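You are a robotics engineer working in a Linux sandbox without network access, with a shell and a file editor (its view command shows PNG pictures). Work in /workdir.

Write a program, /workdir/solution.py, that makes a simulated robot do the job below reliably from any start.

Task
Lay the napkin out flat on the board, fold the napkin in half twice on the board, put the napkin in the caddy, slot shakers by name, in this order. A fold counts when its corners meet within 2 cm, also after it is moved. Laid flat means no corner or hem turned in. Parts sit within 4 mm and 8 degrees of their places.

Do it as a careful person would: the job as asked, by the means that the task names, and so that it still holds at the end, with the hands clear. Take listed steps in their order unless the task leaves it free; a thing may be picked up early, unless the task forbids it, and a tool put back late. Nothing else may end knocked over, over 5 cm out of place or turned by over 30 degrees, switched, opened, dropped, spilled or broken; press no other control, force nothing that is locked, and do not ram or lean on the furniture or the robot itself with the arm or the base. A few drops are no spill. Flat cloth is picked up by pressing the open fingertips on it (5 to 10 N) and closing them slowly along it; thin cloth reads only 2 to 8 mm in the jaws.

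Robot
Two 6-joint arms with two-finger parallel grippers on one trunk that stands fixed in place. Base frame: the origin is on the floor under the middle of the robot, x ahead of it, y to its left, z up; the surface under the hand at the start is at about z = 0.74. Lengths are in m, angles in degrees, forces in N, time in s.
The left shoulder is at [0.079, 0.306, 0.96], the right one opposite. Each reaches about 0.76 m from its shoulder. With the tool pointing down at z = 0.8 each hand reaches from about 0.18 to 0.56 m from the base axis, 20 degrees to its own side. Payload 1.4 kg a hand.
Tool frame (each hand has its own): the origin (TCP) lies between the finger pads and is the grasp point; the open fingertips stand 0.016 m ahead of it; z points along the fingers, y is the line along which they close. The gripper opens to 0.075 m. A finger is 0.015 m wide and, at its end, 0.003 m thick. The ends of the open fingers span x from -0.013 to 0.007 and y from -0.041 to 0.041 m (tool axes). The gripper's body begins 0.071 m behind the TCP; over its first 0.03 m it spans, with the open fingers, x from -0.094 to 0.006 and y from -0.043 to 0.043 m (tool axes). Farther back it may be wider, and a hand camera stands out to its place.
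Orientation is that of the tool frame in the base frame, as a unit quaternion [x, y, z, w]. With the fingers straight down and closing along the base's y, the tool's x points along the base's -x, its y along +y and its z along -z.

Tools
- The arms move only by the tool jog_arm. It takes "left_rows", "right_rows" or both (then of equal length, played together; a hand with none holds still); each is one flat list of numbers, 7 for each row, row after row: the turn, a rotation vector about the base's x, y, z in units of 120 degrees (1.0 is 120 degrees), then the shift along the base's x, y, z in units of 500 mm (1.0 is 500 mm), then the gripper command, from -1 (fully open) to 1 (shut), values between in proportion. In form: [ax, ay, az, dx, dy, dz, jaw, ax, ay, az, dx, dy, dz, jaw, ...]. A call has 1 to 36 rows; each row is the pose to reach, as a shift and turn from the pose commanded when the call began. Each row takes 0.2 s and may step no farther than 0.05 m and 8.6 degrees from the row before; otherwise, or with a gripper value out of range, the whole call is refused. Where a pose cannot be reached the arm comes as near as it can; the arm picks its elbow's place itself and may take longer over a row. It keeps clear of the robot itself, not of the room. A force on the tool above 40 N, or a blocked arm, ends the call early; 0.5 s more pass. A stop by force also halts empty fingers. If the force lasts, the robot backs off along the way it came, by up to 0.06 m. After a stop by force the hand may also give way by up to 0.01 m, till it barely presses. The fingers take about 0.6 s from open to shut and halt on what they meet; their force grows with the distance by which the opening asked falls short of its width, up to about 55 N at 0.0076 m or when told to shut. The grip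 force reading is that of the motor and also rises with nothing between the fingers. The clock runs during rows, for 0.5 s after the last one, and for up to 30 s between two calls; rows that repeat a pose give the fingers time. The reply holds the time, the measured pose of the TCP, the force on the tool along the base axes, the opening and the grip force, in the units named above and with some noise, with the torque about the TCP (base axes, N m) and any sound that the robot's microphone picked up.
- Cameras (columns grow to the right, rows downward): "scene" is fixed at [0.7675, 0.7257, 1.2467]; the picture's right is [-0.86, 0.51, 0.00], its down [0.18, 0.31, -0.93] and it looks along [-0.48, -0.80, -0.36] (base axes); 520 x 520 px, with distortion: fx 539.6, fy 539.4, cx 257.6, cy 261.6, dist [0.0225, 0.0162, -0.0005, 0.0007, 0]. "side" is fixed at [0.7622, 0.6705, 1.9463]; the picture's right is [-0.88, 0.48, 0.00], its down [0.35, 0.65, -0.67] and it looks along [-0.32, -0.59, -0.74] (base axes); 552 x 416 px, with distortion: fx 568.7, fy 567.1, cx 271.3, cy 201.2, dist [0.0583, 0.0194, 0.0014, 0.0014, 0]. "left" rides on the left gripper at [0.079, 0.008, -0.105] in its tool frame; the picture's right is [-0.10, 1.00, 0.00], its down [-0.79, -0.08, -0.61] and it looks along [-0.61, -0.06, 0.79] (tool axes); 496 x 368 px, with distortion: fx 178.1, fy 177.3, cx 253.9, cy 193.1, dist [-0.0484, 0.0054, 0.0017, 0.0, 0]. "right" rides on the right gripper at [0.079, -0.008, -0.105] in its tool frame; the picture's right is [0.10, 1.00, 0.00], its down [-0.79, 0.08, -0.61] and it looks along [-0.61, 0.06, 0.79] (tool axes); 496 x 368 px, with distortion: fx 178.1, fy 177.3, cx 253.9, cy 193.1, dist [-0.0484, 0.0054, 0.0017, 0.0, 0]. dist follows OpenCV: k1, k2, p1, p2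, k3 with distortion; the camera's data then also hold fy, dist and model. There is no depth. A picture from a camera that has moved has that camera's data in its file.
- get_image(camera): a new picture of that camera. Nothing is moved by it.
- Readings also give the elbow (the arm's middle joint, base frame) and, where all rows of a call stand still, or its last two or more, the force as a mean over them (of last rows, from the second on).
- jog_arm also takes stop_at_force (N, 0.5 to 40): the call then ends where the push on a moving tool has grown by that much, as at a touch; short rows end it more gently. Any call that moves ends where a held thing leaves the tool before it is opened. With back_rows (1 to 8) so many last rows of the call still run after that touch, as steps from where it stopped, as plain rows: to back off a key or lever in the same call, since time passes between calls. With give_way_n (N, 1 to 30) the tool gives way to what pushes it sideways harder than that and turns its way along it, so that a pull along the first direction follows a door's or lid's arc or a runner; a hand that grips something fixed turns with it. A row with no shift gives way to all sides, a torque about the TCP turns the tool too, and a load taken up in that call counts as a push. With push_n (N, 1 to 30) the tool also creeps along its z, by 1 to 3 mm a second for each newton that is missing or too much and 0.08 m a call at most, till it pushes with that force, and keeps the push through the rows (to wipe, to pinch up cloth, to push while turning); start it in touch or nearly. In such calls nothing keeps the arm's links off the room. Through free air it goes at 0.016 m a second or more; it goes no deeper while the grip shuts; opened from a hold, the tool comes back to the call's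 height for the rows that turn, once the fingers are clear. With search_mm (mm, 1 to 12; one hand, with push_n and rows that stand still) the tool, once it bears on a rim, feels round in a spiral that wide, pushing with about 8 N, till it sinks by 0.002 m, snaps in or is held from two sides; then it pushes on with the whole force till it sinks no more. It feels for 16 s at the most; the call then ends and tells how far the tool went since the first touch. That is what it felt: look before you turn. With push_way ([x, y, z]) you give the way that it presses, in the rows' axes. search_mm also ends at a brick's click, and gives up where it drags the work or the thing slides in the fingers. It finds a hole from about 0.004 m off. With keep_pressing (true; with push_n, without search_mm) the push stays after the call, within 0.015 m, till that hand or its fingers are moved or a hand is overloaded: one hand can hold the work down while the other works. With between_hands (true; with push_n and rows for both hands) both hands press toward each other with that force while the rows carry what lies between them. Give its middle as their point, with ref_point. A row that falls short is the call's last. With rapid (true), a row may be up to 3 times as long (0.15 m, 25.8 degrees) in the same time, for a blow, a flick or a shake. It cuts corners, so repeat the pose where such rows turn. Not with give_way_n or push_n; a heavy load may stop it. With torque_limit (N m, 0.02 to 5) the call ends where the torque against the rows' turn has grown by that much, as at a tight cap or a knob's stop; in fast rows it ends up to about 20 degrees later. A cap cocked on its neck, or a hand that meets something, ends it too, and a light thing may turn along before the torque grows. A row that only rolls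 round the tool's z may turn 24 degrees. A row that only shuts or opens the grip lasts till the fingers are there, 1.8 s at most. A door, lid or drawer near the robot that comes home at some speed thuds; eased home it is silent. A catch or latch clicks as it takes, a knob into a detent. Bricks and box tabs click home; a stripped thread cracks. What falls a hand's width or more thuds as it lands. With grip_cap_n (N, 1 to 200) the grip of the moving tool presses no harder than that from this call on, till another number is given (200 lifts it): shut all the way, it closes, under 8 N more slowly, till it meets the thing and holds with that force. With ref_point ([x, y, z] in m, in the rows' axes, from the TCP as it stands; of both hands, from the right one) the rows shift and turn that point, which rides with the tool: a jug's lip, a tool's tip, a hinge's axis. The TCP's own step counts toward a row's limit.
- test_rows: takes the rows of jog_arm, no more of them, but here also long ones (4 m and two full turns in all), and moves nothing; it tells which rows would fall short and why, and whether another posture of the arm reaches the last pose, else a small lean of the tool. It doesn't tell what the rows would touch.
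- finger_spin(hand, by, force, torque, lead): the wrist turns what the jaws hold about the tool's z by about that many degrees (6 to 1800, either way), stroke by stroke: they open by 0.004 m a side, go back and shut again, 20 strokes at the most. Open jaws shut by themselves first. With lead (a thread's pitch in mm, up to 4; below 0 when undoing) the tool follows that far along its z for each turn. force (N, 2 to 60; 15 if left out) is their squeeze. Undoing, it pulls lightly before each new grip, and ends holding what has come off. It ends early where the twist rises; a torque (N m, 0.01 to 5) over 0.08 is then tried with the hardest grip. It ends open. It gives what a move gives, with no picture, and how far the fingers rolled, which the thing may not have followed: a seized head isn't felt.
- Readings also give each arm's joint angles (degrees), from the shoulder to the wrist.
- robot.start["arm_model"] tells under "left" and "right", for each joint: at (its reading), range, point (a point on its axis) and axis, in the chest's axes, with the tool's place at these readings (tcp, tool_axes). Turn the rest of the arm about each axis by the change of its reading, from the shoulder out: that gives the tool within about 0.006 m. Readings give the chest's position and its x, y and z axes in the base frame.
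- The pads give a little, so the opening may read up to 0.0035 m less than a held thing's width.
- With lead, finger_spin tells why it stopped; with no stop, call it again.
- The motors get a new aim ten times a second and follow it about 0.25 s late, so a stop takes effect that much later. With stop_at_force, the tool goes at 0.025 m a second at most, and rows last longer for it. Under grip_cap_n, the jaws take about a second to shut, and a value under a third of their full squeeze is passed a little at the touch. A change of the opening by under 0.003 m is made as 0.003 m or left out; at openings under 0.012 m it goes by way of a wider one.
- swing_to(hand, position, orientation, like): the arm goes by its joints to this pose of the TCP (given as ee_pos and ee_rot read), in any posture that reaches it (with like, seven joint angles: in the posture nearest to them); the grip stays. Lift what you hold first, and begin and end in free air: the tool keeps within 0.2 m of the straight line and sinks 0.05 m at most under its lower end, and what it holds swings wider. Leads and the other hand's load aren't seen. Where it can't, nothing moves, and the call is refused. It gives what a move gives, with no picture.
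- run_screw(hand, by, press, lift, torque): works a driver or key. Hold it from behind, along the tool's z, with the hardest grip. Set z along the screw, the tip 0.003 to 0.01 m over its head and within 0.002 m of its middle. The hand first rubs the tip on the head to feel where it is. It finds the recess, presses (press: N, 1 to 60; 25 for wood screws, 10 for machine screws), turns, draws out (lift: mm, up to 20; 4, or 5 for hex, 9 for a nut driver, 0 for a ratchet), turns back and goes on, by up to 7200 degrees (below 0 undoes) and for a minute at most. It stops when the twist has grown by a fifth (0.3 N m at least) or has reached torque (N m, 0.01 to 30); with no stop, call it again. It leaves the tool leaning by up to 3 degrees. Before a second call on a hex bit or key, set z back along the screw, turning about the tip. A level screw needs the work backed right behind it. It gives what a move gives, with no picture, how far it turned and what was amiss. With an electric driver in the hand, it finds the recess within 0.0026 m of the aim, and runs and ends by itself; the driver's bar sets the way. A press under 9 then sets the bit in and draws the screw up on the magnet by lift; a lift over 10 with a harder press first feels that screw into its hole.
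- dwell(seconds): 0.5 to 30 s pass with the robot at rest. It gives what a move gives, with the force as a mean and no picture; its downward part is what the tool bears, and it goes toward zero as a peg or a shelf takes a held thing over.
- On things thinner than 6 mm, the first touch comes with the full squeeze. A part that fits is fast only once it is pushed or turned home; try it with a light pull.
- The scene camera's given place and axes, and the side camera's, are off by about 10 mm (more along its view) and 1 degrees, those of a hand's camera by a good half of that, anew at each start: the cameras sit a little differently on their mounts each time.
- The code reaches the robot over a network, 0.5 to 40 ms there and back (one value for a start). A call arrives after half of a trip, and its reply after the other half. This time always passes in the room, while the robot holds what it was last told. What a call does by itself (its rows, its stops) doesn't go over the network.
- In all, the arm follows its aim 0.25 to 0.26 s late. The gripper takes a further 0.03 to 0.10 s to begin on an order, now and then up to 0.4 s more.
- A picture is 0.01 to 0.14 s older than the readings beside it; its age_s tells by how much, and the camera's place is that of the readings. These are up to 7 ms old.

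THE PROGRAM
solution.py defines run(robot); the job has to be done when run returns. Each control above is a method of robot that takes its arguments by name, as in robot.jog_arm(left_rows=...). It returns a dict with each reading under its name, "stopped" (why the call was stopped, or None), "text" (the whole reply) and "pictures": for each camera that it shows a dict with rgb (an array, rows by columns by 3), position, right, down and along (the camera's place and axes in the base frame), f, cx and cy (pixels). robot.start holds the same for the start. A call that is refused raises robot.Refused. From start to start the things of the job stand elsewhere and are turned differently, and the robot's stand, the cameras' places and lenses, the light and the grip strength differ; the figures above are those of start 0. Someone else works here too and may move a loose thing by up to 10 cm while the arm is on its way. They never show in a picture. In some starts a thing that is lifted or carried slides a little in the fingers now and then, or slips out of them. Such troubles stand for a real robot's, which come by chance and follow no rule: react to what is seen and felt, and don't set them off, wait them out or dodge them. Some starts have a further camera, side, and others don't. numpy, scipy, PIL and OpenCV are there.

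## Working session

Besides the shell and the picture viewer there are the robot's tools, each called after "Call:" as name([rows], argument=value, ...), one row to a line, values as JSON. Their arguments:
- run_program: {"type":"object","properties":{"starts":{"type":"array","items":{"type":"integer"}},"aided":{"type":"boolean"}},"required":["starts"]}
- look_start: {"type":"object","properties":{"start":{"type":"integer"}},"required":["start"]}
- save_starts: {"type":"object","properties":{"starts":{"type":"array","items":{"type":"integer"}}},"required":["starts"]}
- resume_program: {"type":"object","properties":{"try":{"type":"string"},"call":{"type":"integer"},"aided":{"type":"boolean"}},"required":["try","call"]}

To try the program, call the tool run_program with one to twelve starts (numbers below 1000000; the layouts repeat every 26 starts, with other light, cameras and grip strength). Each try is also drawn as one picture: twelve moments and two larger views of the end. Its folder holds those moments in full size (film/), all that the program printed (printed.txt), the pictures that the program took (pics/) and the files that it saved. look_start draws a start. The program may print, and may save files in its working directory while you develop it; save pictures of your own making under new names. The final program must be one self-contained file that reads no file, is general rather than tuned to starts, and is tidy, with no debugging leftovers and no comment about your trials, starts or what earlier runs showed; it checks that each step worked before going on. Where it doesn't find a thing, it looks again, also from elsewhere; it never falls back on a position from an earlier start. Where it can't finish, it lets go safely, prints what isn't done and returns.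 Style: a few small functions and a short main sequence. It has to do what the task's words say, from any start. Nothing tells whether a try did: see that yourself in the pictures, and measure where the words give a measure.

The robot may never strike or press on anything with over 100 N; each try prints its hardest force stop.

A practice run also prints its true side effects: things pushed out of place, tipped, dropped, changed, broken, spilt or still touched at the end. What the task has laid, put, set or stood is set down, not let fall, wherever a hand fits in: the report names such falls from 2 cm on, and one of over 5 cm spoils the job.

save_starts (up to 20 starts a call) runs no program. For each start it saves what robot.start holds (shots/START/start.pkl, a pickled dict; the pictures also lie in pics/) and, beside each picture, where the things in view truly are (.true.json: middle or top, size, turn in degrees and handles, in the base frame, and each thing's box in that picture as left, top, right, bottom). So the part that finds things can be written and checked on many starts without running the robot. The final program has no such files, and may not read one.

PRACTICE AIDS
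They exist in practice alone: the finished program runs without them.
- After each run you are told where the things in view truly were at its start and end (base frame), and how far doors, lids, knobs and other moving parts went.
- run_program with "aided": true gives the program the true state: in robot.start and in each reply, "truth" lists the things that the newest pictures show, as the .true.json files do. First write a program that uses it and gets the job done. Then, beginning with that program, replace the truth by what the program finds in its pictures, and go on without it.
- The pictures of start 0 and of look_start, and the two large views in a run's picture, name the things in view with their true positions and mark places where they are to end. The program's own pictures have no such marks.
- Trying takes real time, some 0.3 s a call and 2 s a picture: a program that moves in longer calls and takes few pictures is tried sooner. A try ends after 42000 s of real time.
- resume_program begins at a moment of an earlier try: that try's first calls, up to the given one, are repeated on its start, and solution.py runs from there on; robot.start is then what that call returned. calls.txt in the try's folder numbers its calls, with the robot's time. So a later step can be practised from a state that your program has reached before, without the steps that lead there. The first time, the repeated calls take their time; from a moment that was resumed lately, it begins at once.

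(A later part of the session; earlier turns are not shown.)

```bash
cd /workdir; cat parts/10_geometry.py parts/20_view.py parts/30_world.py
```

```text
"""Lay a napkin flat, fold it twice, put it in the caddy and slot the shakers by name."""
from collections import namedtuple

import cv2
import numpy as np
from scipy import ndimage
from scipy.optimize import linear_sum_assignment
from scipy.spatial.transform import Rotation

HANDS = ("left", "right")
AHEAD, LEFT, UP = np.eye(3)
TABLE_Z = 0.74
BOARD_SIZE = np.array([0.38, 0.40, 0.022])
CADDY_SIZE = np.array([0.33, 0.26, 0.03])
COMPARTMENT_SIZE = np.array([0.246, 0.243])
COMPARTMENT_MIDDLE = np.array([-0.036, 0.0, 0.006])
NAPKIN_SIDE = 0.318
CORNER_SIGNS = np.array([[1, 1, 0], [-1, 1, 0], [-1, -1, 0], [1, -1, 0]])      # anticlockwise from the far left
BOARD_Z = TABLE_Z + BOARD_SIZE[2]
CLEAR_Z = 0.88                                     # fingertips at this height pass over everything
PLATFORM_EDGE = np.array([0.165, 0.0, 0.875])      # the upper front edge of the robot's own platform
FULL_OPENING = 0.075
TIP = np.array([0.0, 0.0, 0.016])                  # between the fingertips, in tool axes
FINGER_POINT = np.array([0.004, 0.039, 0.016])     # the point of an open finger that its camera sees
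CAMERA_PLACE = np.array([0.079, 0.0, -0.105])


class Unfinished(Exception):
    """A step could not be done."""


# ---------------------------------------------------------------- geometry

def unit(v):
    v = np.asarray(v, float)
    return v / (np.linalg.norm(v, axis=-1, keepdims=True) + 1e-12)


def at_height(xy, z):
    return np.array([xy[0], xy[1], z])


def turn(rotvec):
    return cv2.Rodrigues(np.asarray(rotvec, float))[0]


def rotvec_of(R):
    return Rotation.from_matrix(R).as_rotvec()


def direction(degrees):
    return np.array([np.cos(np.radians(degrees)), np.sin(np.radians(degrees)), 0.0])


def heading_of(v):
    return np.degrees(np.arctan2(v[1], v[0]))


def wrap(degrees, period=360):
    return (degrees + period / 2) % period - period / 2


def pose(position, R=None):
    T = np.eye(4)
    T[:3, 3] = position
    if R is not None:
        T[:3, :3] = R
    return T


def apply(T, points):
    return np.asarray(points, float) @ T[:3, :3].T + T[:3, 3]


def shifted(T, step):
    return pose(T[:3, 3] + step, T[:3, :3])


def nudged(T, twist):
    return pose(T[:3, 3] + twist[:3], turn(twist[3:]) @ T[:3, :3])


def leaned(T, rotvec):
    """The tool turned about its fingertips."""
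    R = turn(rotvec) @ T[:3, :3]
    return pose(apply(T, TIP) - R @ TIP, R)


def yawed(degrees):
    return turn(np.radians(degrees) * UP)


def tool_pose(point, heading, tilt=0.0, held=TIP):
    """The tool with its point `held` at `point`, its fingers leaning by `tilt` toward `heading`."""
    R = yawed(heading) @ turn([0, -np.radians(tilt), 0]) @ np.diag([-1.0, 1.0, -1.0])
    return pose(point - R @ held, R)


class Arm:
    """The kinematics of one arm, with the errors by which it differs from its readings."""

    JOINTS = [0, 1, 3, 4, 5, 6]
    # Spread of: joint offsets, sag of three joints, shift and lean of the base, shift and turn of the camera.
    ERROR_SPREAD = np.r_[np.radians([1, 1, 1, 2, 2, 2.5]), [0.02, 0.02, 0.05], [0.006] * 3, [0.008, 0.015],
                         [0.006, 0.006, 0.015], [0.012] * 3]

    def __init__(self, model, chest):
        self.home = np.radians(model["at"])[self.JOINTS]
        self.limits = np.radians(model["range"])[self.JOINTS]
        self.limits[2, 0] = np.radians(33)          # a straighter elbow makes the arm unsteady
        self.points = np.array(model["point"])[self.JOINTS] + chest
        self.axes = unit(np.array(model["axis"])[self.JOINTS])
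        self.tool = pose(np.add(model["tcp"], chest), Rotation.from_matrix(np.transpose(model["tool_axes"])).as_matrix())
        self.base = self.points[0]

    def chain(self, q):
        T, points, axes = np.eye(4), [], []
        for point, axis, angle in zip(self.points, self.axes, q - self.home):
            points.append(apply(T, point))
            axes.append(T[:3, :3] @ axis)
            R = turn(axis * angle)
            T = T @ pose(point - R @ point, R)
        return T @ self.tool, np.array(points), np.array(axes)

    def correction(self, q, errors):
        """The transform from the tool's pose as read to its true pose."""
        read, points, axes = self.chain(q)
        lever = ((points[5] + 0.05 * read[:3, 2] - points[1:4]) * np.cross(axes[1:4], UP)).sum(1)
        true = self.chain(q + errors[:6] + np.r_[0, errors[6:9] * lever, 0, 0])[0]
        R = turn([errors[12], errors[13], 0])
        return pose(self.base - R @ self.base + errors[9:12], R) @ true @ np.linalg.inv(read)

    def solve(self, target, margin=0.03):
        """Joint angles for a pose, and by how far (m) they miss it."""
        offset = target[:3, 3] - self.base
        q = np.array([np.arctan2(offset[1], offset[0]) * self.axes[0, 2], 0.4, 1.4, 1.0, 1.57, 0.0])
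        for _ in range(30):
            T, points, axes = self.chain(q)
            error = np.r_[target[:3, 3] - T[:3, 3], 0.2 * rotvec_of(target[:3, :3] @ T[:3, :3].T)]
            jacobian = np.vstack([np.cross(axes, T[:3, 3] - points).T, 0.2 * axes.T])
            step = np.linalg.solve(jacobian.T @ jacobian + 2e-4 * np.eye(6), jacobian.T @ error)
            moved = np.clip(q + step * min(1, 0.6 / (np.abs(step).max() + 1e-9)), *(self.limits + [margin, -margin]).T)
            if np.abs(moved - q).max() < 1e-3:
                break
            q = moved
        return q, np.linalg.norm(error)


# ---------------------------------------------------------------- pictures

def sample(image, uv):
    uv = np.asarray(uv, np.float32)
    flat = uv if uv.ndim == 3 else uv.reshape(-1, 1, 2)
    values = cv2.remap(image, flat, None, cv2.INTER_LINEAR, borderMode=cv2.BORDER_CONSTANT)
    return values.reshape(uv.shape[:-1] + image.shape[2:])


def tones(rgb):
    """Brightness, and the logs of red over green and of green over blue."""
    logs = np.log(np.maximum(rgb, 0) + 4)
    return rgb.max(-1), logs[..., 0] - logs[..., 1], logs[..., 1] - logs[..., 2]


def is_board(rgb):
    value, red, yellow = tones(rgb)
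    return (value > 45) & (yellow > 0.14) & (red > 0.06) & (red < 0.08 + 0.75 * yellow)


def is_caddy(rgb):
    value, red, yellow = tones(rgb)
    return (value > 15) & (red > 0.15) & (yellow > 0.04) & (red > 0.08 + 0.75 * yellow)


def is_check(rgb):
    """The red and pink squares of the napkin."""
    value, red, yellow = tones(rgb)
    return (value > 30) & (red > 0.22) & (yellow < 0.04 + 0.1 * red)


def is_table(rgb):
    value, red, yellow = tones(rgb)
    return (value > 55) & (np.abs(red) < 0.11) & (np.abs(yellow) < 0.14)


class View:
    """A picture and the pose of the camera that took it."""

    def __init__(self, picture):
        self.rgb = picture["rgb"].astype(np.float32)
        self.focal = np.array([picture["f"], picture.get("fy", picture["f"])])
        self.centre = np.array([picture["cx"], picture["cy"]])
        self.dist = np.array(picture.get("dist", np.zeros(5)), float)
        axes = np.transpose([picture["right"], picture["down"], picture["along"]])
        self.pose = pose(picture["position"], Rotation.from_matrix(axes).as_matrix())
        self.free = np.ones(self.rgb.shape[:2], np.float32)

    @property
    def place(self):
        return self.pose[:3, 3]

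    def project(self, points, T=None):
        T = self.pose if T is None else T
        local = (np.asarray(points) - T[:3, 3]) @ T[:3, :3]
        x, y = np.moveaxis(local[..., :2] / np.maximum(local[..., 2:], 1e-3), -1, 0)
        k1, k2, p1, p2, k3 = self.dist
        r = np.minimum(x * x + y * y, 5)
        scale = 1 + r * (k1 + r * (k2 + r * k3))
        bent = [x * scale + 2 * p1 * x * y + p2 * (r + 2 * x * x), y * scale + p1 * (r + 2 * y * y) + 2 * p2 * x * y]
        return np.stack(bent, -1) * self.focal + self.centre

    def rays(self, uv):
        flat = ((np.asarray(uv, float) - self.centre) / self.focal).reshape(-1, 1, 2)
        flat = cv2.undistortPointsIter(flat, np.eye(3), self.dist, None, None, (3, 30, 1e-9)).reshape(-1, 2)
        return np.c_[flat, np.ones(len(flat))] @ self.pose[:3, :3].T

    def on_plane(self, uv, z):
        rays = self.rays(uv)
        return self.place + rays * ((z - self.place[2]) / rays[:, 2:])

    def colours(self, points):
        """The colour at each point, and whether the point is in free view."""
        uv = self.project(points)
        return sample(self.rgb, uv), (sample(self.free, uv) > 0.99) & self.faces(points)

    def faces(self, points):
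        """Whether the points lie in front of the camera and clear of the robot's platform."""
        rays = np.asarray(points) - self.place
        passing = self.place[0] + rays[..., 0] * np.clip((PLATFORM_EDGE[2] - self.place[2]) / rays[..., 2], 0, 1)
        return (rays @ self.pose[:3, 2] > 0.03) & (passing > PLATFORM_EDGE[0])

    def hide(self, points, margin=3):
        """Marks the hull of these points as covered."""
        hull = cv2.convexHull(np.clip(self.project(points), -2000, 2000).astype(np.int32))
        cv2.fillConvexPoly(self.free, hull, 0)
        cv2.polylines(self.free, [hull], True, 0, 2 * margin)

    def hide_gripper(self, tool, opening, margin=3):
        for side in (-1, 1):
            inner = opening / 2
            tip = [[x, side * (inner + y), 0.016] for x in (-0.013, 0.006) for y in (0, 0.003)]
            root = [[x, side * (inner + y), -0.071] for x in (-0.094, 0.006) for y in (0, 0.024)]
            self.hide(apply(tool, tip + root), margin)
        body = [[x, y, z] for x in (-0.094, 0.006) for y in (-0.05, 0.05) for z in (-0.066, -0.13)]
        self.hide(apply(tool, body), margin)


class Grid:
    """A level raster on which pictures are laid out as seen from above; rows run along x, columns along y."""

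    def __init__(self, middle, size, step):
        self.step = step
        self.origin = np.asarray(middle[:2]) - np.asarray(size[:2]) / 2
        self.shape = tuple(np.round(np.asarray(size[:2]) / step).astype(int) + 1)
        self.xy = self.place(np.stack(np.indices(self.shape), -1))

    def place(self, cell):
        return self.origin + np.asarray(cell) * self.step

    def cell(self, xy):
        return (np.asarray(xy)[..., :2] - self.origin) / self.step

    def picture(self, view, z):
        return view.colours(np.dstack([self.xy, np.full(self.shape, z)]))

    def peak(self, score):
        return self.place(np.unravel_index(np.argmax(score), self.shape))


def white_of(view):
    """The colour cast of a camera, taken from the pale table top."""
    rgb, seen = Grid((0.5, 0), (0.5, 1.6), 0.01).picture(view, TABLE_Z)
    value, red, yellow = tones(rgb)
    rgb = rgb[seen & (value < 250) & (np.abs(red - 0.05) < 0.2) & (np.abs(yellow - 0.08) < 0.25)]
    if len(rgb) < 20:
        return np.ones(3, np.float32)
    rgb = rgb[rgb[:, 1] >= np.percentile(rgb[:, 1], 60)]
    return np.median(rgb / rgb[:, 1:2], axis=0).astype(np.float32)


def find_checks(views):
    """The rough middle of the napkin: the place where red and white squares lie thickest together."""
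    grid, score = Grid((0.45, 0), (0.8, 1.6), 0.004), 0
    for view in views:
        rgb, seen = grid.picture(view, BOARD_Z + 0.01)
        red, white = (ndimage.uniform_filter(1.0 * (seen & test(rgb)), 8) for test in (is_check, is_table))
        score = score + ndimage.gaussian_filter(red * white, 14)
    return grid.peak(score) if score.max() > 0.02 else None


def find_rectangle(views, belongs, size, near, within):
    """The rough middle of a rectangle of this size and colour that has other colours around it."""
    grid = Grid(near, size[:2] + 2 * within + 0.06, 0.005)
    evidence = np.zeros(grid.shape)
    for view in views:
        rgb, seen = grid.picture(view, BOARD_Z)
        cloth = ndimage.uniform_filter(1.0 * is_check(rgb), 9) * (belongs is is_board) > 0.1
        known = is_table(rgb) | is_board(rgb) | is_caddy(rgb)
        steepness = unit(view.place - at_height(near, BOARD_Z))[2]
        evidence += seen * steepness ** 2 * np.where(belongs(rgb) | cloth, 1.0, -1.0 * known)

    def total(extra):
        window = np.round((size[:2] + extra) / grid.step).astype(int)
        return ndimage.uniform_filter(evidence, window, mode="constant") * window.prod()

    score = total(0) - 2 * (total(0.06) - total(0))
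    score[np.linalg.norm(grid.xy - near, axis=-1) > within] = 0
    return grid.peak(score) if score.max() > 0.1 * size[:2].prod() / grid.step ** 2 else None


def box_outline(size, eye, count=36):
    """Points on the outline of a box as seen from `eye`, with their outward and lengthwise directions."""
    rows = []
    for axis, sign in ((0, 1), (0, -1), (1, 1), (1, -1)):
        out, along = sign * np.eye(3)[axis], np.eye(3)[1 - axis]
        middle = out * size[axis] / 2
        middle = middle + UP * (0 if (eye - middle) @ out > 0 else size[2])
        rows += [(middle + s * size[1 - axis] * along, out, along) for s in np.linspace(-0.47, 0.47, count)]
    return np.moveaxis(np.array(rows), 1, 0)


def find_edges(view, points, outward, along, belongs, reach):
    """Seeks the step from a thing's colour to the table's across each outline point."""
    uv = view.project(points)
    tangent = unit(view.project(points + 1e-3 * along) - uv)
    normal = tangent[:, ::-1] * [-1, 1]
    normal *= np.sign(((view.project(points + 1e-3 * outward) - uv) * normal).sum(1))[:, None]
    steps = np.arange(-reach - 4, reach + 4.1, 0.5)
    line = uv[:, None] + steps[:, None] * normal[:, None]
    rgb = sum(sample(view.rgb, line + k * tangent[:, None]) for k in (-1.5, 0, 1.5)) / 3
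    free = sample(view.free, line) > 0.99
    signal = rgb @ ([1, 1, -2] if belongs is is_board else [0, -1, 0])
    drop = -ndimage.gaussian_filter1d(signal, 1.8, axis=1, order=1)
    fits = np.roll(belongs(rgb) & free, 5, 1) & np.roll(is_table(rgb) & free, -5, 1)
    fits &= (drop > 1.5) & (drop >= np.roll(drop, 1, 1)) & (drop >= np.roll(drop, -1, 1))
    fits[:, :8] = fits[:, -8:] = False
    found = fits.any(1) & view.faces(points + 0.005 * outward)
    best = np.where(fits, drop, 0).argmax(1)[found]
    before, peak, after = (drop[found, best + k] for k in (-1, 0, 1))
    offset = steps[best] + 0.25 * (before - after) / (before - 2 * peak + after - 1e-9)
    return found, uv[found] + offset[:, None] * normal[found], normal[found]


def find_fingertip(brightness, near):
    """The point of the dark finger that stands near this pixel."""
    left, top = np.round(near).astype(int) - [30, 28]
    patch = cv2.GaussianBlur(brightness, (0, 0), 0.6)[top:top + 70, left:left + 60]
    patch = cv2.resize(patch, None, fx=4, fy=4, interpolation=cv2.INTER_CUBIC)
    dark, behind = np.percentile(patch, 4), np.median(patch[:110])
    for _ in range(2):
        labels, count = ndimage.label(patch < (dark + behind) / 2)
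        feet = np.bincount(labels[-1], minlength=count + 1)[1:]
        if not feet.any():
            return None
        rows, columns = np.nonzero(labels == 1 + feet.argmax())
        row, column = rows.min(), columns[rows < rows.min() + 8].mean()
        if row < 16 or not 12 < column < 228:
            return None
        behind = np.median(patch[row - 14:row - 8, int(column) - 12:int(column) + 12])
    return np.array([left + column / 4 - 0.375, top + row / 4 - 0.5]) if behind > dark + 40 else None


# ---------------------------------------------------------------- calibration

class World:
    """Estimates the arms' errors and the poses of board and caddy together, from the hands' pictures."""

    PARTS = {"left": slice(0, 20), "right": slice(20, 40), "board": slice(40, 43), "caddy": slice(43, 46)}
    BOXES = {"board": (BOARD_SIZE, is_board), "caddy": (CADDY_SIZE, is_caddy)}
    PLAY = np.r_[[0.001] * 3, [0.003] * 3]          # what the joints' play adds to one picture
    LOST = np.array([0.025, 0.025, 0.06])

    def __init__(self, start):
        self.arms = {hand: Arm(start["arm_model"][hand], start["chest position"]) for hand in HANDS}
        self.state = np.zeros(46)
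        self.covariance = np.diag(np.r_[Arm.ERROR_SPREAD, Arm.ERROR_SPREAD, self.LOST, self.LOST] ** 2)

    def reset(self, name, xy):
        part = self.PARTS[name]
        self.state[part] = [xy[0], xy[1], 0]
        self.covariance[part, :] = self.covariance[:, part] = 0
        self.covariance[part, part] = np.diag(self.LOST ** 2)

    def loosen(self):
        """Allows for board and caddy having slid a little."""
        self.covariance[40:, 40:] += np.diag(np.tile([0.003, 0.003, 0.008], 2) ** 2)

    def frame(self, name, state=None):
        """The frame of the board or caddy, at the middle of its underside."""
        x, y, yaw = (self.state if state is None else state)[self.PARTS[name]]
        return pose([x, y, TABLE_Z], turn(yaw * UP))

    def correction(self, hand, q, state=None):
        return self.arms[hand].correction(q, (self.state if state is None else state)[self.PARTS[hand]])

    def mount(self, hand, state=None):
        """The true camera in the frame of the camera as given."""
        errors = (self.state if state is None else state)[self.PARTS[hand]]
        return pose(errors[14:17], turn(errors[17:20]))

    def update(self, measure, parts, rounds):
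        """An iterated Kalman update. `measure(state, round)` gives a residual function of the state and the play."""
        prior = np.r_[self.state, np.zeros(6)]
        information = np.zeros((52, 52))
        information[:46, :46] = np.linalg.inv(self.covariance)
        information[46:, 46:] = np.diag(self.PLAY ** -2.0)
        active = np.r_[tuple(self.PARTS[part] for part in parts) + (slice(46, 52),)]
        state, total = prior.copy(), information
        for scale in rounds:
            residual = measure(state, scale)
            for _ in range(3):
                error = residual(state)
                jacobian = np.zeros((len(error), 52))
                for k in active:
                    jacobian[:, k] = (residual(state + 1e-5 * np.eye(52)[k]) - error) / 1e-5
                weighted = jacobian.T / (1 + (error / scale) ** 2)
                total = information + weighted @ jacobian
                state -= np.linalg.solve(total, weighted @ error + information @ (state - prior))
        self.state, self.covariance = state[:46], np.linalg.inv(total)[:46, :46]
        return state

    def register(self, hand, view, q, rough=False):
        """Fits a hand's picture to the outlines of board and caddy; returns how many edge points of each were found and in view."""
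        given, counts = view.given_pose, {}

        def camera(state):
            return nudged(self.correction(hand, q, state) @ given @ self.mount(hand, state), state[46:])

        def measure(state, scale):
            view.pose, edges = camera(state), {}
            for name, (size, belongs) in self.BOXES.items():
                T = self.frame(name, state)
                points, outward, along = box_outline(size, apply(np.linalg.inv(T), view.place))
                reach = round(6 * (scale if rough or name == "board" else min(scale, 1.5)))
                found, uv, normal = find_edges(view, apply(T, points), outward @ T[:3, :3].T, along @ T[:3, :3].T, belongs, reach)
                edges[name] = points[found], uv, normal
                counts[name] = found.sum(), view.colours(apply(T, points))[1].sum()

            def residual(state):
                T = camera(state)
                return np.concatenate([((view.project(apply(self.frame(name, state), points), T) - uv) * normal).sum(1)
                                       for name, (points, uv, normal) in edges.items()])
            return residual

        view.pose = camera(self.update(measure, (hand, "board", "caddy"), (5, 3, 1.5, 0.5) if rough else (4, 1.5, 0.5)))
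        return counts

    def register_fingers(self, hand, view, brightness):
        """Fits the camera's mount to where it sees the open fingertips; returns whether it saw both."""
        points = apply(view.tool_in_camera, [FINGER_POINT * [1, -1, 1], FINGER_POINT])
        seen = [find_fingertip(brightness, uv) for uv in view.project(points, self.mount(hand))]
        if any(tip is None for tip in seen):
            return False
        self.update(lambda *_: lambda state: 2 * (view.project(points, self.mount(hand, state)) - seen).ravel(),
                    (hand,), (100,))
        return True
```

```bash
cd /workdir; cat parts/40_rig.py parts/50_napkin_sight.py
```

```text
# ---------------------------------------------------------------- moving and looking

MOST_ROWS = 36


def twist_between(A, B):
    return np.r_[B[:3, 3] - A[:3, 3], rotvec_of(B[:3, :3] @ A[:3, :3].T)]


def rows_of(steps):
    """Each hand's steps of (shift and turn, opening) in the units of the robot's rows."""
    return {hand + "_rows": [float(value) for twist, opening in hand_steps for value in
                             (*np.degrees(twist[3:]) / 120, *twist[:3] / 0.5, 1 - 2 * min(opening / FULL_OPENING, 1))]
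            for hand, hand_steps in steps.items()}


def other(hand):
    return HANDS[hand == "left"]


def side_of(hand):
    return 1 if hand == "left" else -1


class Rig:
    """The robot, commanded and read in true poses."""

    def __init__(self, robot):
        self.robot, self.reading = robot, robot.start
        self.world = World(robot.start)
        self.openings = {hand: robot.start[hand + "_finger_gap"] for hand in HANDS}
        self.loads = {}                             # points round what a hand holds, in its tool axes
        self.aims = {}                              # the pose, as read, that each hand was last sent to
        self.busy = set()                           # hands that hold cloth
        self.handled = None                         # the name of the shaker that was gripped last
        self.whites = {name: white_of(View(picture)) for name, picture in robot.start["pictures"].items()}

    def joints(self, hand):
        return np.radians(self.reading[hand + "_joint angles"])[Arm.JOINTS]

    def read_pose(self, hand):
        return pose(self.reading[hand + "_ee_pos"], Rotation.from_quat(self.reading[hand + "_ee_rot"]).as_matrix())

    def tool(self, hand):
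        return self.world.correction(hand, self.joints(hand)) @ self.read_pose(hand)

    def tip(self, hand):
        return apply(self.tool(hand), TIP)

    def gap(self, hand):
        return self.reading[hand + "_finger_gap"]

    def bearing(self, hand, point):
        return heading_of(np.subtract(point[:2], self.world.arms[hand].base[:2]))

    def distance(self, hand, point):
        return np.linalg.norm(np.subtract(point[:2], self.world.arms[hand].base[:2]))

    def as_read(self, hand, target):
        """The reading that belongs to a true pose."""
        return np.linalg.inv(self.world.correction(hand, self.world.arms[hand].solve(target)[0])) @ target

    def reaches(self, hand, target):
        return self.world.arms[hand].solve(self.as_read(hand, target), 0.06)[1] < 0.001

    def eased(self, hand, target):
        """The pose, leaned about the fingertips by as little as brings it within reach and clear of the arm's base."""
        tip = apply(target, TIP)
        outward = direction(self.bearing(hand, tip))
        axis, crowding = np.cross(outward, UP), min((0.21 - self.distance(hand, tip)) / 0.05, 1)
        if crowding > 0 and tip[2] < 0.92:
            return leaned(target, -axis * max(np.radians(24) * crowding + np.arcsin(target[:3, 2] @ outward), 0))
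        poses = (leaned(target, axis * lean) for lean in np.radians(np.arange(0, 85, 3)))
        return next((T for T in poses if self.reaches(hand, T)), target)

    def allows(self, hand, target):
        """Whether the hand can take this pose without leaning."""
        return self.reaches(hand, target) and np.allclose(self.eased(hand, target), target)

    def jog(self, steps, **options):
        """Plays rows of (shift and turn, opening) for each hand; returns why they ended early, if they did."""
        self.openings.update({hand: hand_steps[-1][1] for hand, hand_steps in steps.items()})
        self.reading = self.robot.jog_arm(**rows_of(steps), **options)
        return self.reading["stopped"]

    def outset(self, hand, taut):
        """The pose from which a move is reckoned: it makes up for what the last one fell short by, but not along taut cloth."""
        T = self.read_pose(hand)
        return T if taut is None else shifted(T, taut * (taut @ (self.aims[hand] - T)[:3, 3]))

    def route(self, paths, speed, taut):
        """Each hand's poses, as read, at the outset and after each row of the way through its path."""
        paths = {hand: [self.outset(hand, taut)] +
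                 [self.as_read(hand, self.eased(hand, T)) for T in np.reshape(path, (-1, 4, 4))] for hand, path in paths.items()}
        poses = {hand: path[:1] for hand, path in paths.items()}
        for k in range(1, len(next(iter(paths.values())))):
            legs = {hand: path[k - 1:k + 1] for hand, path in paths.items()}
            count = max(max(np.linalg.norm(twist_between(A, B)[:3]) / (0.2 * speed),
                            np.linalg.norm(twist_between(A, B)[3:]) / 0.135) for A, B in legs.values())
            for hand, (A, B) in legs.items():
                poses[hand] += [nudged(A, share * twist_between(A, B)) for share in np.linspace(0, 1, int(count) + 2)[1:]]
        return poses

    def steps_along(self, route):
        return {hand: [(twist_between(poses[0], T), self.openings[hand]) for T in poses[1:]] for hand, poses in route.items()}

    def go(self, paths, speed=0.2, taut=None, **options):
        """Moves the hands together through their poses; returns why the move was stopped, if it was."""
        route = self.route(paths, speed, taut)
        for first in range(0, len(next(iter(route.values()))) - 1, MOST_ROWS):
            part = {hand: poses[first:first + MOST_ROWS + 1] for hand, poses in route.items()}
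            self.aims.update({hand: poses[-1] for hand, poses in part.items()})
            if self.jog(self.steps_along(part), **options):
                return self.reading["stopped"]
            if "out of reach" in self.reading["text"] and any(
                    np.linalg.norm((self.read_pose(hand) - poses[-1])[:3, 3]) > 0.02 for hand, poses in part.items()):
                return "out of reach"
        return None

    def have_room(self, paths, taut=None):
        """Whether the arms can follow these paths without meeting the robot or each other."""
        route = self.route(paths, 0.2, taut)
        kept = np.unique(np.linspace(0, len(next(iter(route.values()))) - 1, MOST_ROWS + 1).round().astype(int))
        route = {hand: [poses[k] for k in kept] for hand, poses in route.items()}
        return "would meet" not in self.robot.test_rows(**rows_of(self.steps_along(route)))["text"]

    def settle(self, targets, tolerance=0.0015, tries=3):
        """Takes out what the joints' friction leaves of a move."""
        for _ in range(tries):
            off = {hand: T for hand, T in targets.items() if np.linalg.norm((self.tool(hand) - T)[:3, 3]) > tolerance}
            if not off or self.go(off):
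                break

    def grip(self, openings, rows=1, wait=0, **options):
        """Changes the openings evenly over so many rows, with the hands at rest."""
        steps = {hand: [(np.zeros(6), value) for value in
                        np.r_[[self.openings[hand]] * wait, np.linspace(self.openings[hand], opening, rows + 1)[1:]]]
                 for hand, opening in openings.items()}
        return self.jog(steps, **options)

    def rise(self, hands, height, speed=0.15):
        """Lifts the fingertips of these hands straight up to this height; returns why that was stopped, if it was."""
        for slack in (0.005, 0.011, 0.011):
            low = {hand: height - self.tip(hand)[2] for hand in hands if self.tip(hand)[2] < height - slack}
            stopped = low and self.go({hand: shifted(self.tool(hand), step * UP) for hand, step in low.items()}, speed)
            if stopped or not low:
                break
        return stopped

    def rest_pose(self, hand):
        heading = 45 * side_of(hand)
        return tool_pose(at_height(self.world.arms[hand].base + 0.3 * direction(heading), 0.97), heading)

    def ways(self, targets, height=CLEAR_Z):
        """Paths to these poses above all that stands on the table; a free hand without one makes way."""
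        paths = {}
        for hand in HANDS:
            if hand not in self.busy:
                T = targets.get(hand, self.rest_pose(hand))
                above = self.eased(hand, shifted(T, max(height - apply(T, TIP)[2], 0) * UP))
                paths[hand] = [self.halfway(hand, above), above, T]
        return paths

    def travel(self, targets, height=CLEAR_Z):
        self.rise([hand for hand in HANDS if hand not in self.busy], height)
        return self.go(self.ways(targets, height))

    def halfway(self, hand, target):
        """The pose halfway to the target, with the wrist turned the way that its joints allow."""
        arm = self.world.arms[hand]
        R = arm.chain((self.joints(hand) + arm.solve(target)[0]) / 2)[0][:3, :3]
        return pose((self.tip(hand) + apply(target, TIP)) / 2 - R @ TIP, R)

    def nearer(self, point):
        return min(HANDS, key=lambda hand: self.distance(hand, point))

    def view_of(self, name, picture):
        view = View(picture)
        view.rgb /= self.whites[name]
        return view

    def picture(self, hand, margin):
        """A picture from a hand's camera, posed as far as the arm's errors are known."""
        view = self.view_of(hand, self.robot.get_image(camera=hand)["pictures"][hand])
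        view.given_pose, view.tool_in_camera = view.pose, np.linalg.inv(view.pose) @ self.read_pose(hand)
        view.pose = view.pose @ self.world.mount(hand)
        view.hide_gripper(self.read_pose(hand), self.gap(hand), margin)
        if hand in self.loads:
            view.hide(apply(self.read_pose(hand), self.loads[hand]), 8)
        view.pose = self.world.correction(hand, self.joints(hand)) @ view.pose
        return view

    def look(self, hand, rough=False):
        """A picture from a hand's camera, with its true pose."""
        view = self.picture(hand, 10 if rough else 3)
        view.edge_counts = self.world.register(hand, view, self.joints(hand), rough)
        view.tool = view.pose @ np.linalg.inv(self.world.mount(hand)) @ view.tool_in_camera
        return view

    def viewing_pose(self, hand, point, height, heading):
        """A pose from which the hand's camera sees the point well clear of the fingers."""
        for tilt in range(0, 50, 5):
            for z in (height, height - 0.03):
                T = tool_pose(at_height(point, z), heading, tilt, held=np.zeros(3))
                ray, camera = T[:3, :3] @ unit([-0.25, 0, 0.97]), apply(T, CAMERA_PLACE)
                T = shifted(T, point - camera - ray * (point[2] - camera[2]) / ray[2])
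                T = shifted(T, max(PLATFORM_EDGE[0] + 0.02 - apply(T, CAMERA_PLACE)[0], 0) * AHEAD)
                if self.reaches(hand, T):
                    return T
        return T

    def look_at(self, hand, point, height, heading, rough=False):
        self.travel({hand: self.viewing_pose(hand, point, height, heading)})
        return self.look(hand, rough)


def board_top(rig):
    return shifted(rig.world.frame("board"), BOARD_SIZE[2] * UP)


def compartment(rig):
    return rig.world.frame("caddy") @ pose(COMPARTMENT_MIDDLE)


def place_roughly(rig, views):
    """Finds the board under the napkin and the caddy beside it; returns whether both were found."""
    napkin = find_checks(views)
    board = None if napkin is None else find_rectangle(views, is_board, BOARD_SIZE, napkin, 0.15)
    caddy = None if board is None else find_rectangle(views, is_caddy, CADDY_SIZE, board, 0.55)
    if caddy is not None:
        rig.world.reset("board", board)
        rig.world.reset("caddy", caddy)
    return caddy is not None


def survey(rig):
    """Finds board and caddy, and calibrates both arms on them."""
    views = [rig.view_of(name, picture) for name, picture in rig.robot.start["pictures"].items()]
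    for aim in ((0.42, 0.2), (0.42, -0.2), (0.42, 0.45), (0.42, -0.5), None):
        if place_roughly(rig, views):
            break
        if aim is None:
            raise Unfinished("board and caddy are not to be seen")
        hand = rig.nearer(aim)
        rig.travel({hand: rig.viewing_pose(hand, at_height(aim, BOARD_Z), 1.0, 0)})
        views.append(rig.picture(hand, 10))
    first = rig.nearer(board_top(rig)[:3, 3])
    for hand in (first, other(first)):
        middle = board_top(rig)[:3, 3]
        bearing = rig.bearing(hand, middle)
        rig.travel({hand: rig.viewing_pose(hand, middle, 1.0, 0.7 * bearing)})
        if hand == first:
            place_roughly(rig, [rig.picture(hand, 10)] + views[:1])
        seen = [rig.look(hand, rough=True), rig.look_at(hand, middle, 0.93, bearing / 2 - 35, rough=True)]
        rig.world.register_fingers(hand, seen[0], np.max([view.rgb.max(2) for view in seen], axis=0))
        rig.look_at(hand, middle, 0.95, bearing / 2 + 35)


# ---------------------------------------------------------------- seeing the napkin

HEM_PLAY = np.array([0.024, 0.016, 0.024, 0.024])  # how much waves may shorten the sides; the near one rolls in most easily


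def disc(radius):
    return cv2.getStructuringElement(cv2.MORPH_ELLIPSE, (2 * radius + 1,) * 2)


def reshape_mask(mask, operation, radius):
    return cv2.morphologyEx(mask.astype(np.uint8), operation, disc(radius)) > 0


def fit_line(points):
    """The direction of the line through these points and a point on it, as four numbers."""
    return cv2.fitLine(points[:, :2].astype(np.float32), cv2.DIST_L2, 0, 0.01, 0.01).ravel()


def cloth_on_board(rgb, on_board):
    """The share of cloth at each cell of a picture, by how much of the wood's yellow is missing."""
    red, yellow = tones(rgb)[1:]
    checks = reshape_mask(is_check(rgb) | on_board & (red > 0.2 + 1.5 * np.abs(yellow)), cv2.MORPH_OPEN, 2)
    near = reshape_mask(checks, cv2.MORPH_DILATE, 28)
    yellow = (rgb[..., 1] - rgb[..., 2]) / (rgb[..., 0] + 4)
    if not checks.any() or not (on_board & ~near).any():
        return np.zeros(checks.shape)
    wood, cloth = np.median(yellow[on_board & ~near]), np.median(yellow[checks])
    share = np.clip((wood - yellow) / (wood - cloth), 0, 1)
    return np.where(on_board, share * near, reshape_mask(checks, cv2.MORPH_CLOSE, 14))


class Napkin:
    """The outline of the napkin, in steps of a millimetre, and its four corners, anticlockwise from the far left."""

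    def __init__(self, mask, grid, z):
        contours = cv2.findContours(mask.astype(np.uint8), cv2.RETR_EXTERNAL, cv2.CHAIN_APPROX_NONE)[0]
        contour = max(contours, key=cv2.contourArea)
        self.area = cv2.contourArea(contour) * grid.step ** 2 / NAPKIN_SIDE ** 2
        points = ndimage.gaussian_filter1d(grid.place(contour[:, 0, ::-1]), 2, axis=0, mode="wrap")
        run = np.r_[0, np.cumsum(np.linalg.norm(np.diff(points, axis=0), axis=1))]
        marks = np.arange(0, run[-1], 0.001)
        self.outline = np.c_[np.interp(marks, run, points[:, 0]), np.interp(marks, run, points[:, 1]), np.full(len(marks), z)]
        self.middle = at_height(grid.place(np.argwhere(mask).mean(0)), z)
        self.yaw = wrap(-cv2.minAreaRect(contour)[2], 90)
        self.axis = heading_of(np.linalg.eigh(np.cov(np.argwhere(mask).T))[1][:, 1])
        self.marks = [np.argmax(self.outline @ direction(self.yaw + angle)) for angle in (45, 135, -135, -45)]
        self.corners = self.outline[self.marks]

    def farthest(self, way):
        return self.outline[np.argmax(self.outline @ way)]

    def stretch(self, start, stop):
        return self.outline[np.arange(start, stop) % len(self.outline)]

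    def inward(self, k):
        """The way from a corner into the cloth."""
        return unit(self.stretch(self.marks[k] - 50, self.marks[k] + 50).mean(0) - self.corners[k])

    def side_middle(self, k):
        middle = (self.corners[k] + self.corners[(k + 1) % 4]) / 2
        return self.outline[np.linalg.norm(self.outline - middle, axis=1).argmin()]

    def sides(self):
        """The lengths of the left, near, right and far side."""
        return np.linalg.norm(np.roll(self.corners, -1, 0) - self.corners, axis=1)

    def angles(self):
        """The angle between the hems at each corner; one that is turned in is blunt."""
        hems = [[unit(self.outline[(mark + step) % len(self.outline)] - self.outline[mark]) for step in (-35, 35)] for mark in self.marks]
        return np.degrees(np.arccos([before @ after for before, after in hems]))

    def shortfalls(self):
        return np.maximum(NAPKIN_SIDE - self.sides(), 0)

    def flaws(self):
        """How much cloth seems to be missing at each corner."""
        return self.shortfalls() + np.roll(self.shortfalls(), 1) + 0.002 * np.maximum(self.angles() - 100, 0)

    def misfit(self, length, width):
        """How unlike a rectangle of this length along x and this width the outline is; under 1 is a good likeness."""
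        return max(np.abs(self.sides() - np.tile([length, width], 2)).max() / 0.04,
                   abs(self.area - length * width / NAPKIN_SIDE ** 2) / 0.06)

    def is_flat(self):
        """Whether no corner or hem is turned in."""
        return self.area > 0.92 and (self.shortfalls() < HEM_PLAY).all() and self.angles().max() < 108


def napkin_on_board(rig, views):
    board = board_top(rig)
    grid = Grid(board[:3, 3], BOARD_SIZE + 0.2, 0.001)
    on_board = (np.abs((grid.xy - board[:2, 3]) @ board[:2, :2]) < BOARD_SIZE[:2] / 2 - 0.005).all(-1)
    total, weights = np.zeros(grid.shape), np.full(grid.shape, 1e-9)
    for view in views:
        rgb, seen = grid.picture(view, BOARD_Z + 0.002)
        weight = seen / (((grid.xy - view.place[:2]) ** 2).sum(-1) + (view.place[2] - BOARD_Z) ** 2) ** 2
        total += weight * cloth_on_board(rgb * seen[..., None], on_board & seen)
        weights += weight
    mask = reshape_mask(total / weights > 0.55, cv2.MORPH_OPEN, 3)
    return Napkin(mask, grid, BOARD_Z) if mask.sum() > 8000 else None


def see_napkin(rig, shape=None):
    """Looks at the near and the far half of the board, with the other hand too if that shows no napkin of this shape."""
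    rig.world.loosen()
    board, seen = board_top(rig), []
    hand = rig.nearer(board[:3, 3])
    for hand in (hand, other(hand)):
        rig.openings[hand] = 0.0
        napkin = napkin_on_board(rig, [rig.look_at(hand, apply(board, x * AHEAD), 0.96, 0) for x in (-0.085, 0.09)])
        if napkin and (shape is None or napkin.misfit(*shape) < 1):
            return napkin
        seen += [napkin] if napkin else []
    if not seen:
        raise Unfinished("the napkin is not to be seen on the board")
    return min(seen, key=lambda napkin: napkin.misfit(*shape))


def see_napkin_at_caddy(rig):
    """Finds the folded napkin by its red squares, in the caddy or on the way there."""
    rig.world.loosen()
    middle = compartment(rig)[:3, 3]
    grid, checks = Grid(middle + 0.2 * LEFT, (0.5, 0.8), 0.001), False
    hand = rig.nearer(middle)
    rig.openings[hand] = 0.0
    for y in (0, 0.25):
        rgb, seen = grid.picture(rig.look_at(hand, middle + y * LEFT, 0.97, 0), BOARD_Z)
        local = apply(np.linalg.inv(compartment(rig)), np.dstack([grid.xy, np.zeros(grid.shape)]))
        labels = (local[..., 0] > COMPARTMENT_SIZE[0] / 2 - 0.005) & (np.abs(local[..., 1]) < CADDY_SIZE[1] / 2)
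        checks = checks | reshape_mask(is_check(rgb) & seen & ~labels, cv2.MORPH_OPEN, 3)
        mask = reshape_mask(checks, cv2.MORPH_CLOSE, 16)
        if mask.sum() > 14000:
            return Napkin(mask, grid, BOARD_Z)
    raise Unfinished("the folded napkin is not to be seen")
```

```bash
cd /workdir; cat parts/60_cloth.py
```

```text
# ---------------------------------------------------------------- handling the napkin

SLIDE = ([0, 13, 27, 45], [0, 0.003, 0.015, 0.02])  # tilts, and how far fingers that are pressed down at them slide ahead
SOFT_CORNER = np.array([0, 0.012, 0, 0])           # the weave lets the near left corner tuck under most easily


def pressing(newtons):
    return {"push_n": newtons, "push_way": [0, 0, -1]}


class Pinch:
    """Two places for the open fingertips; `share` is how much of the way between them the first finger goes."""

    def __init__(self, first, second, facing, share=0.5):
        self.middle, self.across = (first + second) / 2, unit((second - first) * [1, 1, 0])
        self.bite, self.slope = np.linalg.norm(second - first), np.arcsin(unit(second - first)[2])
        self.heading = facing + wrap(heading_of(self.across) + 90 - facing, 180)
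        self.drift = (share - 0.5) * self.across

    def pose(self, rig, hand):
        """The most upright pose for this pinch that the arm reaches and that keeps the fingers' broad roots above the shakers."""
        roots = self.middle + 0.09 * direction(self.heading)
        least = 9 if roots[1] > board_top(rig)[1, 3] + BOARD_SIZE[1] / 2 else 0
        poses = [leaned(tool_pose(self.middle - np.interp(tilt, *SLIDE) * direction(self.heading), self.heading, tilt),
                        self.slope * np.cross(self.across, UP)) for tilt in range(least, 48, 3)]
        return next((T for T in poses if rig.reaches(hand, T) and rig.reaches(hand, shifted(T, 0.04 * UP))),
                    rig.eased(hand, poses[0]))

    def rows(self, openings):
        """Rows in which the jaws go through these openings while the fingers keep to their shares."""
        return [(np.r_[self.drift * (openings[0] - opening), 0, 0, 0], opening) for opening in openings[1:]]


def hem_pinch(hem, outward, depth, facing, slope=0.004):
    """One finger holds the cloth down; the other, on the bare board, pushes all layers of the hem up to it."""
    return Pinch(hem - depth * outward + slope * UP, hem + 0.012 * outward, facing, share=0)


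def pleat(corner, inward, facing, inset, bite):
    """Both fingers, on the bare board beside a corner, push its two hems together."""
    middle, across = corner + inset * inward, np.cross(inward, UP)
    return Pinch(middle - bite / 2 * across, middle + bite / 2 * across, facing)


def level(rig, hands, rows=10):
    """Presses the open fingertips down and rocks each hand toward its finger that bears nothing yet."""
    rig.grip({hand: rig.openings[hand] for hand in hands}, rows=rows, **pressing(9))
    axes = {hand: rig.read_pose(hand)[:3, 0] for hand in hands}
    gains, before = np.ones(len(axes)), 0
    for _ in range(7):
        torques = np.array([axis @ rig.reading[hand + "_torque"] for hand, axis in axes.items()])
        rocked(rig, axes)
        if np.abs(torques).max() < 0.05:
            break
        gains, before = np.where(torques * before < 0, 0.6, 1) * gains, torques
        rocks = gains * np.clip(0.11 * torques, -0.022, 0.022)
        rig.jog({hand: [(np.r_[0, 0, 0, rock * axes[hand]], rig.openings[hand])] * 2 for hand, rock in zip(axes, rocks)}, **pressing(9))


def pick_up(rig, pinches, height=0.024):
    """Presses the fingertips on the cloth and closes them; returns whether every hand holds some."""
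    board = board_top(rig)
    poses = {hand: pinch.pose(rig, hand) for hand, pinch in pinches.items()}
    rig.openings.update({hand: pinch.bite for hand, pinch in pinches.items()})
    if rig.travel({hand: shifted(T, 0.05 * UP) for hand, T in poses.items()}):
        return False
    views = [rig.look(hand) for hand in pinches]
    above = {hand: shifted(board_top(rig) @ np.linalg.inv(board) @ T, 0.013 * UP) for hand, T in poses.items()}
    if rig.go(above, 0.1):
        return False
    rig.settle(above)
    level(rig, pinches)
    steps = np.r_[np.linspace(1, 0, int(max(pinch.bite for pinch in pinches.values()) / 0.0042) + 1), 0, 0, 0]
    if rig.jog({hand: pinch.rows(pinch.bite * steps) for hand, pinch in pinches.items()}, **pressing(7)):
        rig.grip(dict.fromkeys(pinches, 0.0), rows=3)
    rig.jog({hand: [(np.r_[0.01 * k * UP, 0, 0, 0], 0.0) for k in (1, 2)] for hand in pinches})
    rig.rise(pinches, BOARD_Z + height, 0.05)
    rig.busy |= set(pinches)
    return holds_cloth(rig, pinches)


def holds_cloth(rig, hands):
    return all(0.0006 < rig.gap(hand) < 0.0075 for hand in hands)


def smooth_down(rig, pinches):
    """Presses the held cloth on what lies below and opens the jaws the way they closed, which smooths it out."""
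    rig.grip(dict.fromkeys(pinches, 0.0), rows=8, **pressing(4)); probe("pinned")
    rig.jog({hand: pinch.rows(np.r_[0, np.linspace(0.013, pinch.bite, 8), pinch.bite]) for hand, pinch in pinches.items()}, **pressing(4)); probe("smoothed")


def let_go(rig, pinches, height=CLEAR_Z):
    """Brings what the hands still hold down to the board, opens the jaws the way they closed and lifts them away."""
    high = [hand for hand in pinches if holds_cloth(rig, [hand]) and rig.tip(hand)[2] > BOARD_Z + 0.045]
    if high:
        rig.go({hand: shifted(rig.tool(hand), onto_board(rig, rig.tip(hand), 0.03) + 0.012 * UP - rig.tip(hand)) for hand in high}, 0.1)
    shut = {hand: pinch for hand, pinch in pinches.items() if rig.openings[hand] == 0}
    if shut:
        rig.jog({hand: pinch.rows(np.r_[0, np.linspace(0.013, pinch.bite, 5), pinch.bite]) for hand, pinch in shut.items()})
    rig.rise(pinches, height, 0.1)
    rig.busy -= set(pinches)


def onto_board(rig, point, margin):
    """The nearest point of the board's top that keeps this margin to its edges."""
    board, play = board_top(rig), BOARD_SIZE[:2] / 2 - margin
    return apply(board, [*np.clip(apply(np.linalg.inv(board), at_height(point, BOARD_Z))[:2], -play, play), 0])


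def all_on_board(rig, points, margin):
    return all(np.linalg.norm(onto_board(rig, point, margin) - point) < 1e-4 for point in points)


def place_on_board(rig, size, wished):
    """The frame of the place nearest to `wished` where a cloth of this size lies well on the board."""
    return pose(onto_board(rig, wished, np.divide(size, 2) + 0.016), board_top(rig)[:3, :3])


def stroke(rig, start, *legs, turning=0):
    """Presses the shut fingertips on the cloth and slides it along legs of one or more points; returns where they ended."""
    points = np.vstack([start, *legs])
    hand = min(HANDS, key=lambda hand: max(rig.distance(hand, point) for point in points))
    far = max(points, key=lambda point: rig.distance(hand, point))
    heading = 0 if rig.distance(hand, far) < 0.58 else rig.bearing(hand, far) - 90 * side_of(hand)
    if turning:
        heading = rig.bearing(hand, points.mean(0)) - turning / 2
    above = {hand: shifted(rig.eased(hand, tool_pose(far + 0.015 * UP, heading)), start - far)}
    rig.openings[hand] = 0.0
    if not rig.travel(above):
        rig.settle(above, 0.002)
        rig.grip({hand: 0.0}, rows=8, **pressing(5))
        for leg in map(np.atleast_2d, legs):
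            rolls = np.radians(np.linspace(0, -turning, len(leg) + 1)[1:])
            path = [shifted(rig.tool(hand), (point - rig.tip(hand)) * [1, 1, 0]) @ pose(0, turn(roll * UP)) for point, roll in zip(leg, rolls)]
            if rig.go({hand: path}, 0.06, **pressing(3)) or \
                    rig.go({hand: shifted(rig.tool(hand), (leg[-1] - rig.tip(hand)) * [0.7, 0.7, 0])}, 0.06, **pressing(3)):
                break
    end = rig.tip(hand)
    rig.rise([hand], BOARD_Z + 0.03, 0.08)
    return end


def lies_flat(rig, napkin):
    return napkin.is_flat() and all_on_board(rig, napkin.corners, 0.006)


def draw_corners_out(rig, napkin):
    """Draws each corner that needs it to its place on the board, the farthest first; returns the napkin as it then lies."""
    waiting = np.ones(4)
    for _ in range(4):
        place = place_on_board(rig, NAPKIN_SIDE + 0.01, (0.42, board_top(rig)[1, 3] - 0.005))
        local = apply(np.linalg.inv(place), napkin.corners) * CORNER_SIGNS
        astray = [0.01 * (not all_on_board(rig, [corner], 0.006)) for corner in napkin.corners]
        missing = waiting * (np.linalg.norm(np.maximum(NAPKIN_SIDE / 2 - local[:, :2], 0), axis=1) + astray)
        k = missing.argmax()
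        if missing[k] < (0.03 if lies_flat(rig, napkin) else 0.009):
            break
        start = onto_board(rig, napkin.corners[k] + 0.016 * napkin.inward(k), 0.008)
        stroke(rig, start, apply(place, CORNER_SIGNS[k] * (NAPKIN_SIDE / 2 - 0.01)))
        napkin, waiting[k] = see_napkin(rig), 0
    return napkin


def unroll_corner(rig, napkin, k, tries):
    """Slides a corner out over the board's edge, if there is room, and inward, so that what is tucked under there rolls out."""
    hems = [napkin.corners[(k + step) % 4] - napkin.corners[k] for step in (1, -1)]
    hems = [board_top(rig)[:3, :3] @ direction(90 * round(heading_of(hem) / 90)) for hem in hems]
    ways = []
    for inward, along, shortfall in zip(hems, hems[::-1], napkin.shortfalls()[[k, k - 1]]):
        start = napkin.corners[k] + 0.052 * inward + 0.035 * along
        edge = onto_board(rig, start - 0.3 * inward, 0.009)
        room = inward[1] < 0.5 and edge[0] > 0.2 and rig.distance(rig.nearer(edge), edge) < 0.57
        ways.append((room + shortfall, (start, edge, edge + 0.1 * inward) if room else (start, start + 0.09 * inward)))
    ways.sort(key=lambda way: -way[0]); log("unroll", k, tries, mm(napkin.shortfalls()), mm(ways[tries % 3 == 2][1]))
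    stroke(rig, *ways[tries % 3 == 2][1])


def lay_flat(rig):
    """Spreads the napkin by its corners till it lies flat; returns it as it lies."""
    napkin, unrolled = see_napkin(rig), [0] * 4
    for attempt in range(10):
        napkin = draw_corners_out(rig, napkin)
        if lies_flat(rig, napkin):
            return napkin
        k = np.argmax(napkin.flaws() + SOFT_CORNER - 0.005 * np.array(unrolled))
        if attempt > 2 or napkin.area > 0.8 and not napkin.is_flat() and napkin.angles()[k] > 96:
            unroll_corner(rig, napkin, k, unrolled[k])
            napkin, unrolled[k] = see_napkin(rig), unrolled[k] + 1
    raise Unfinished("the napkin does not lie flat")
```

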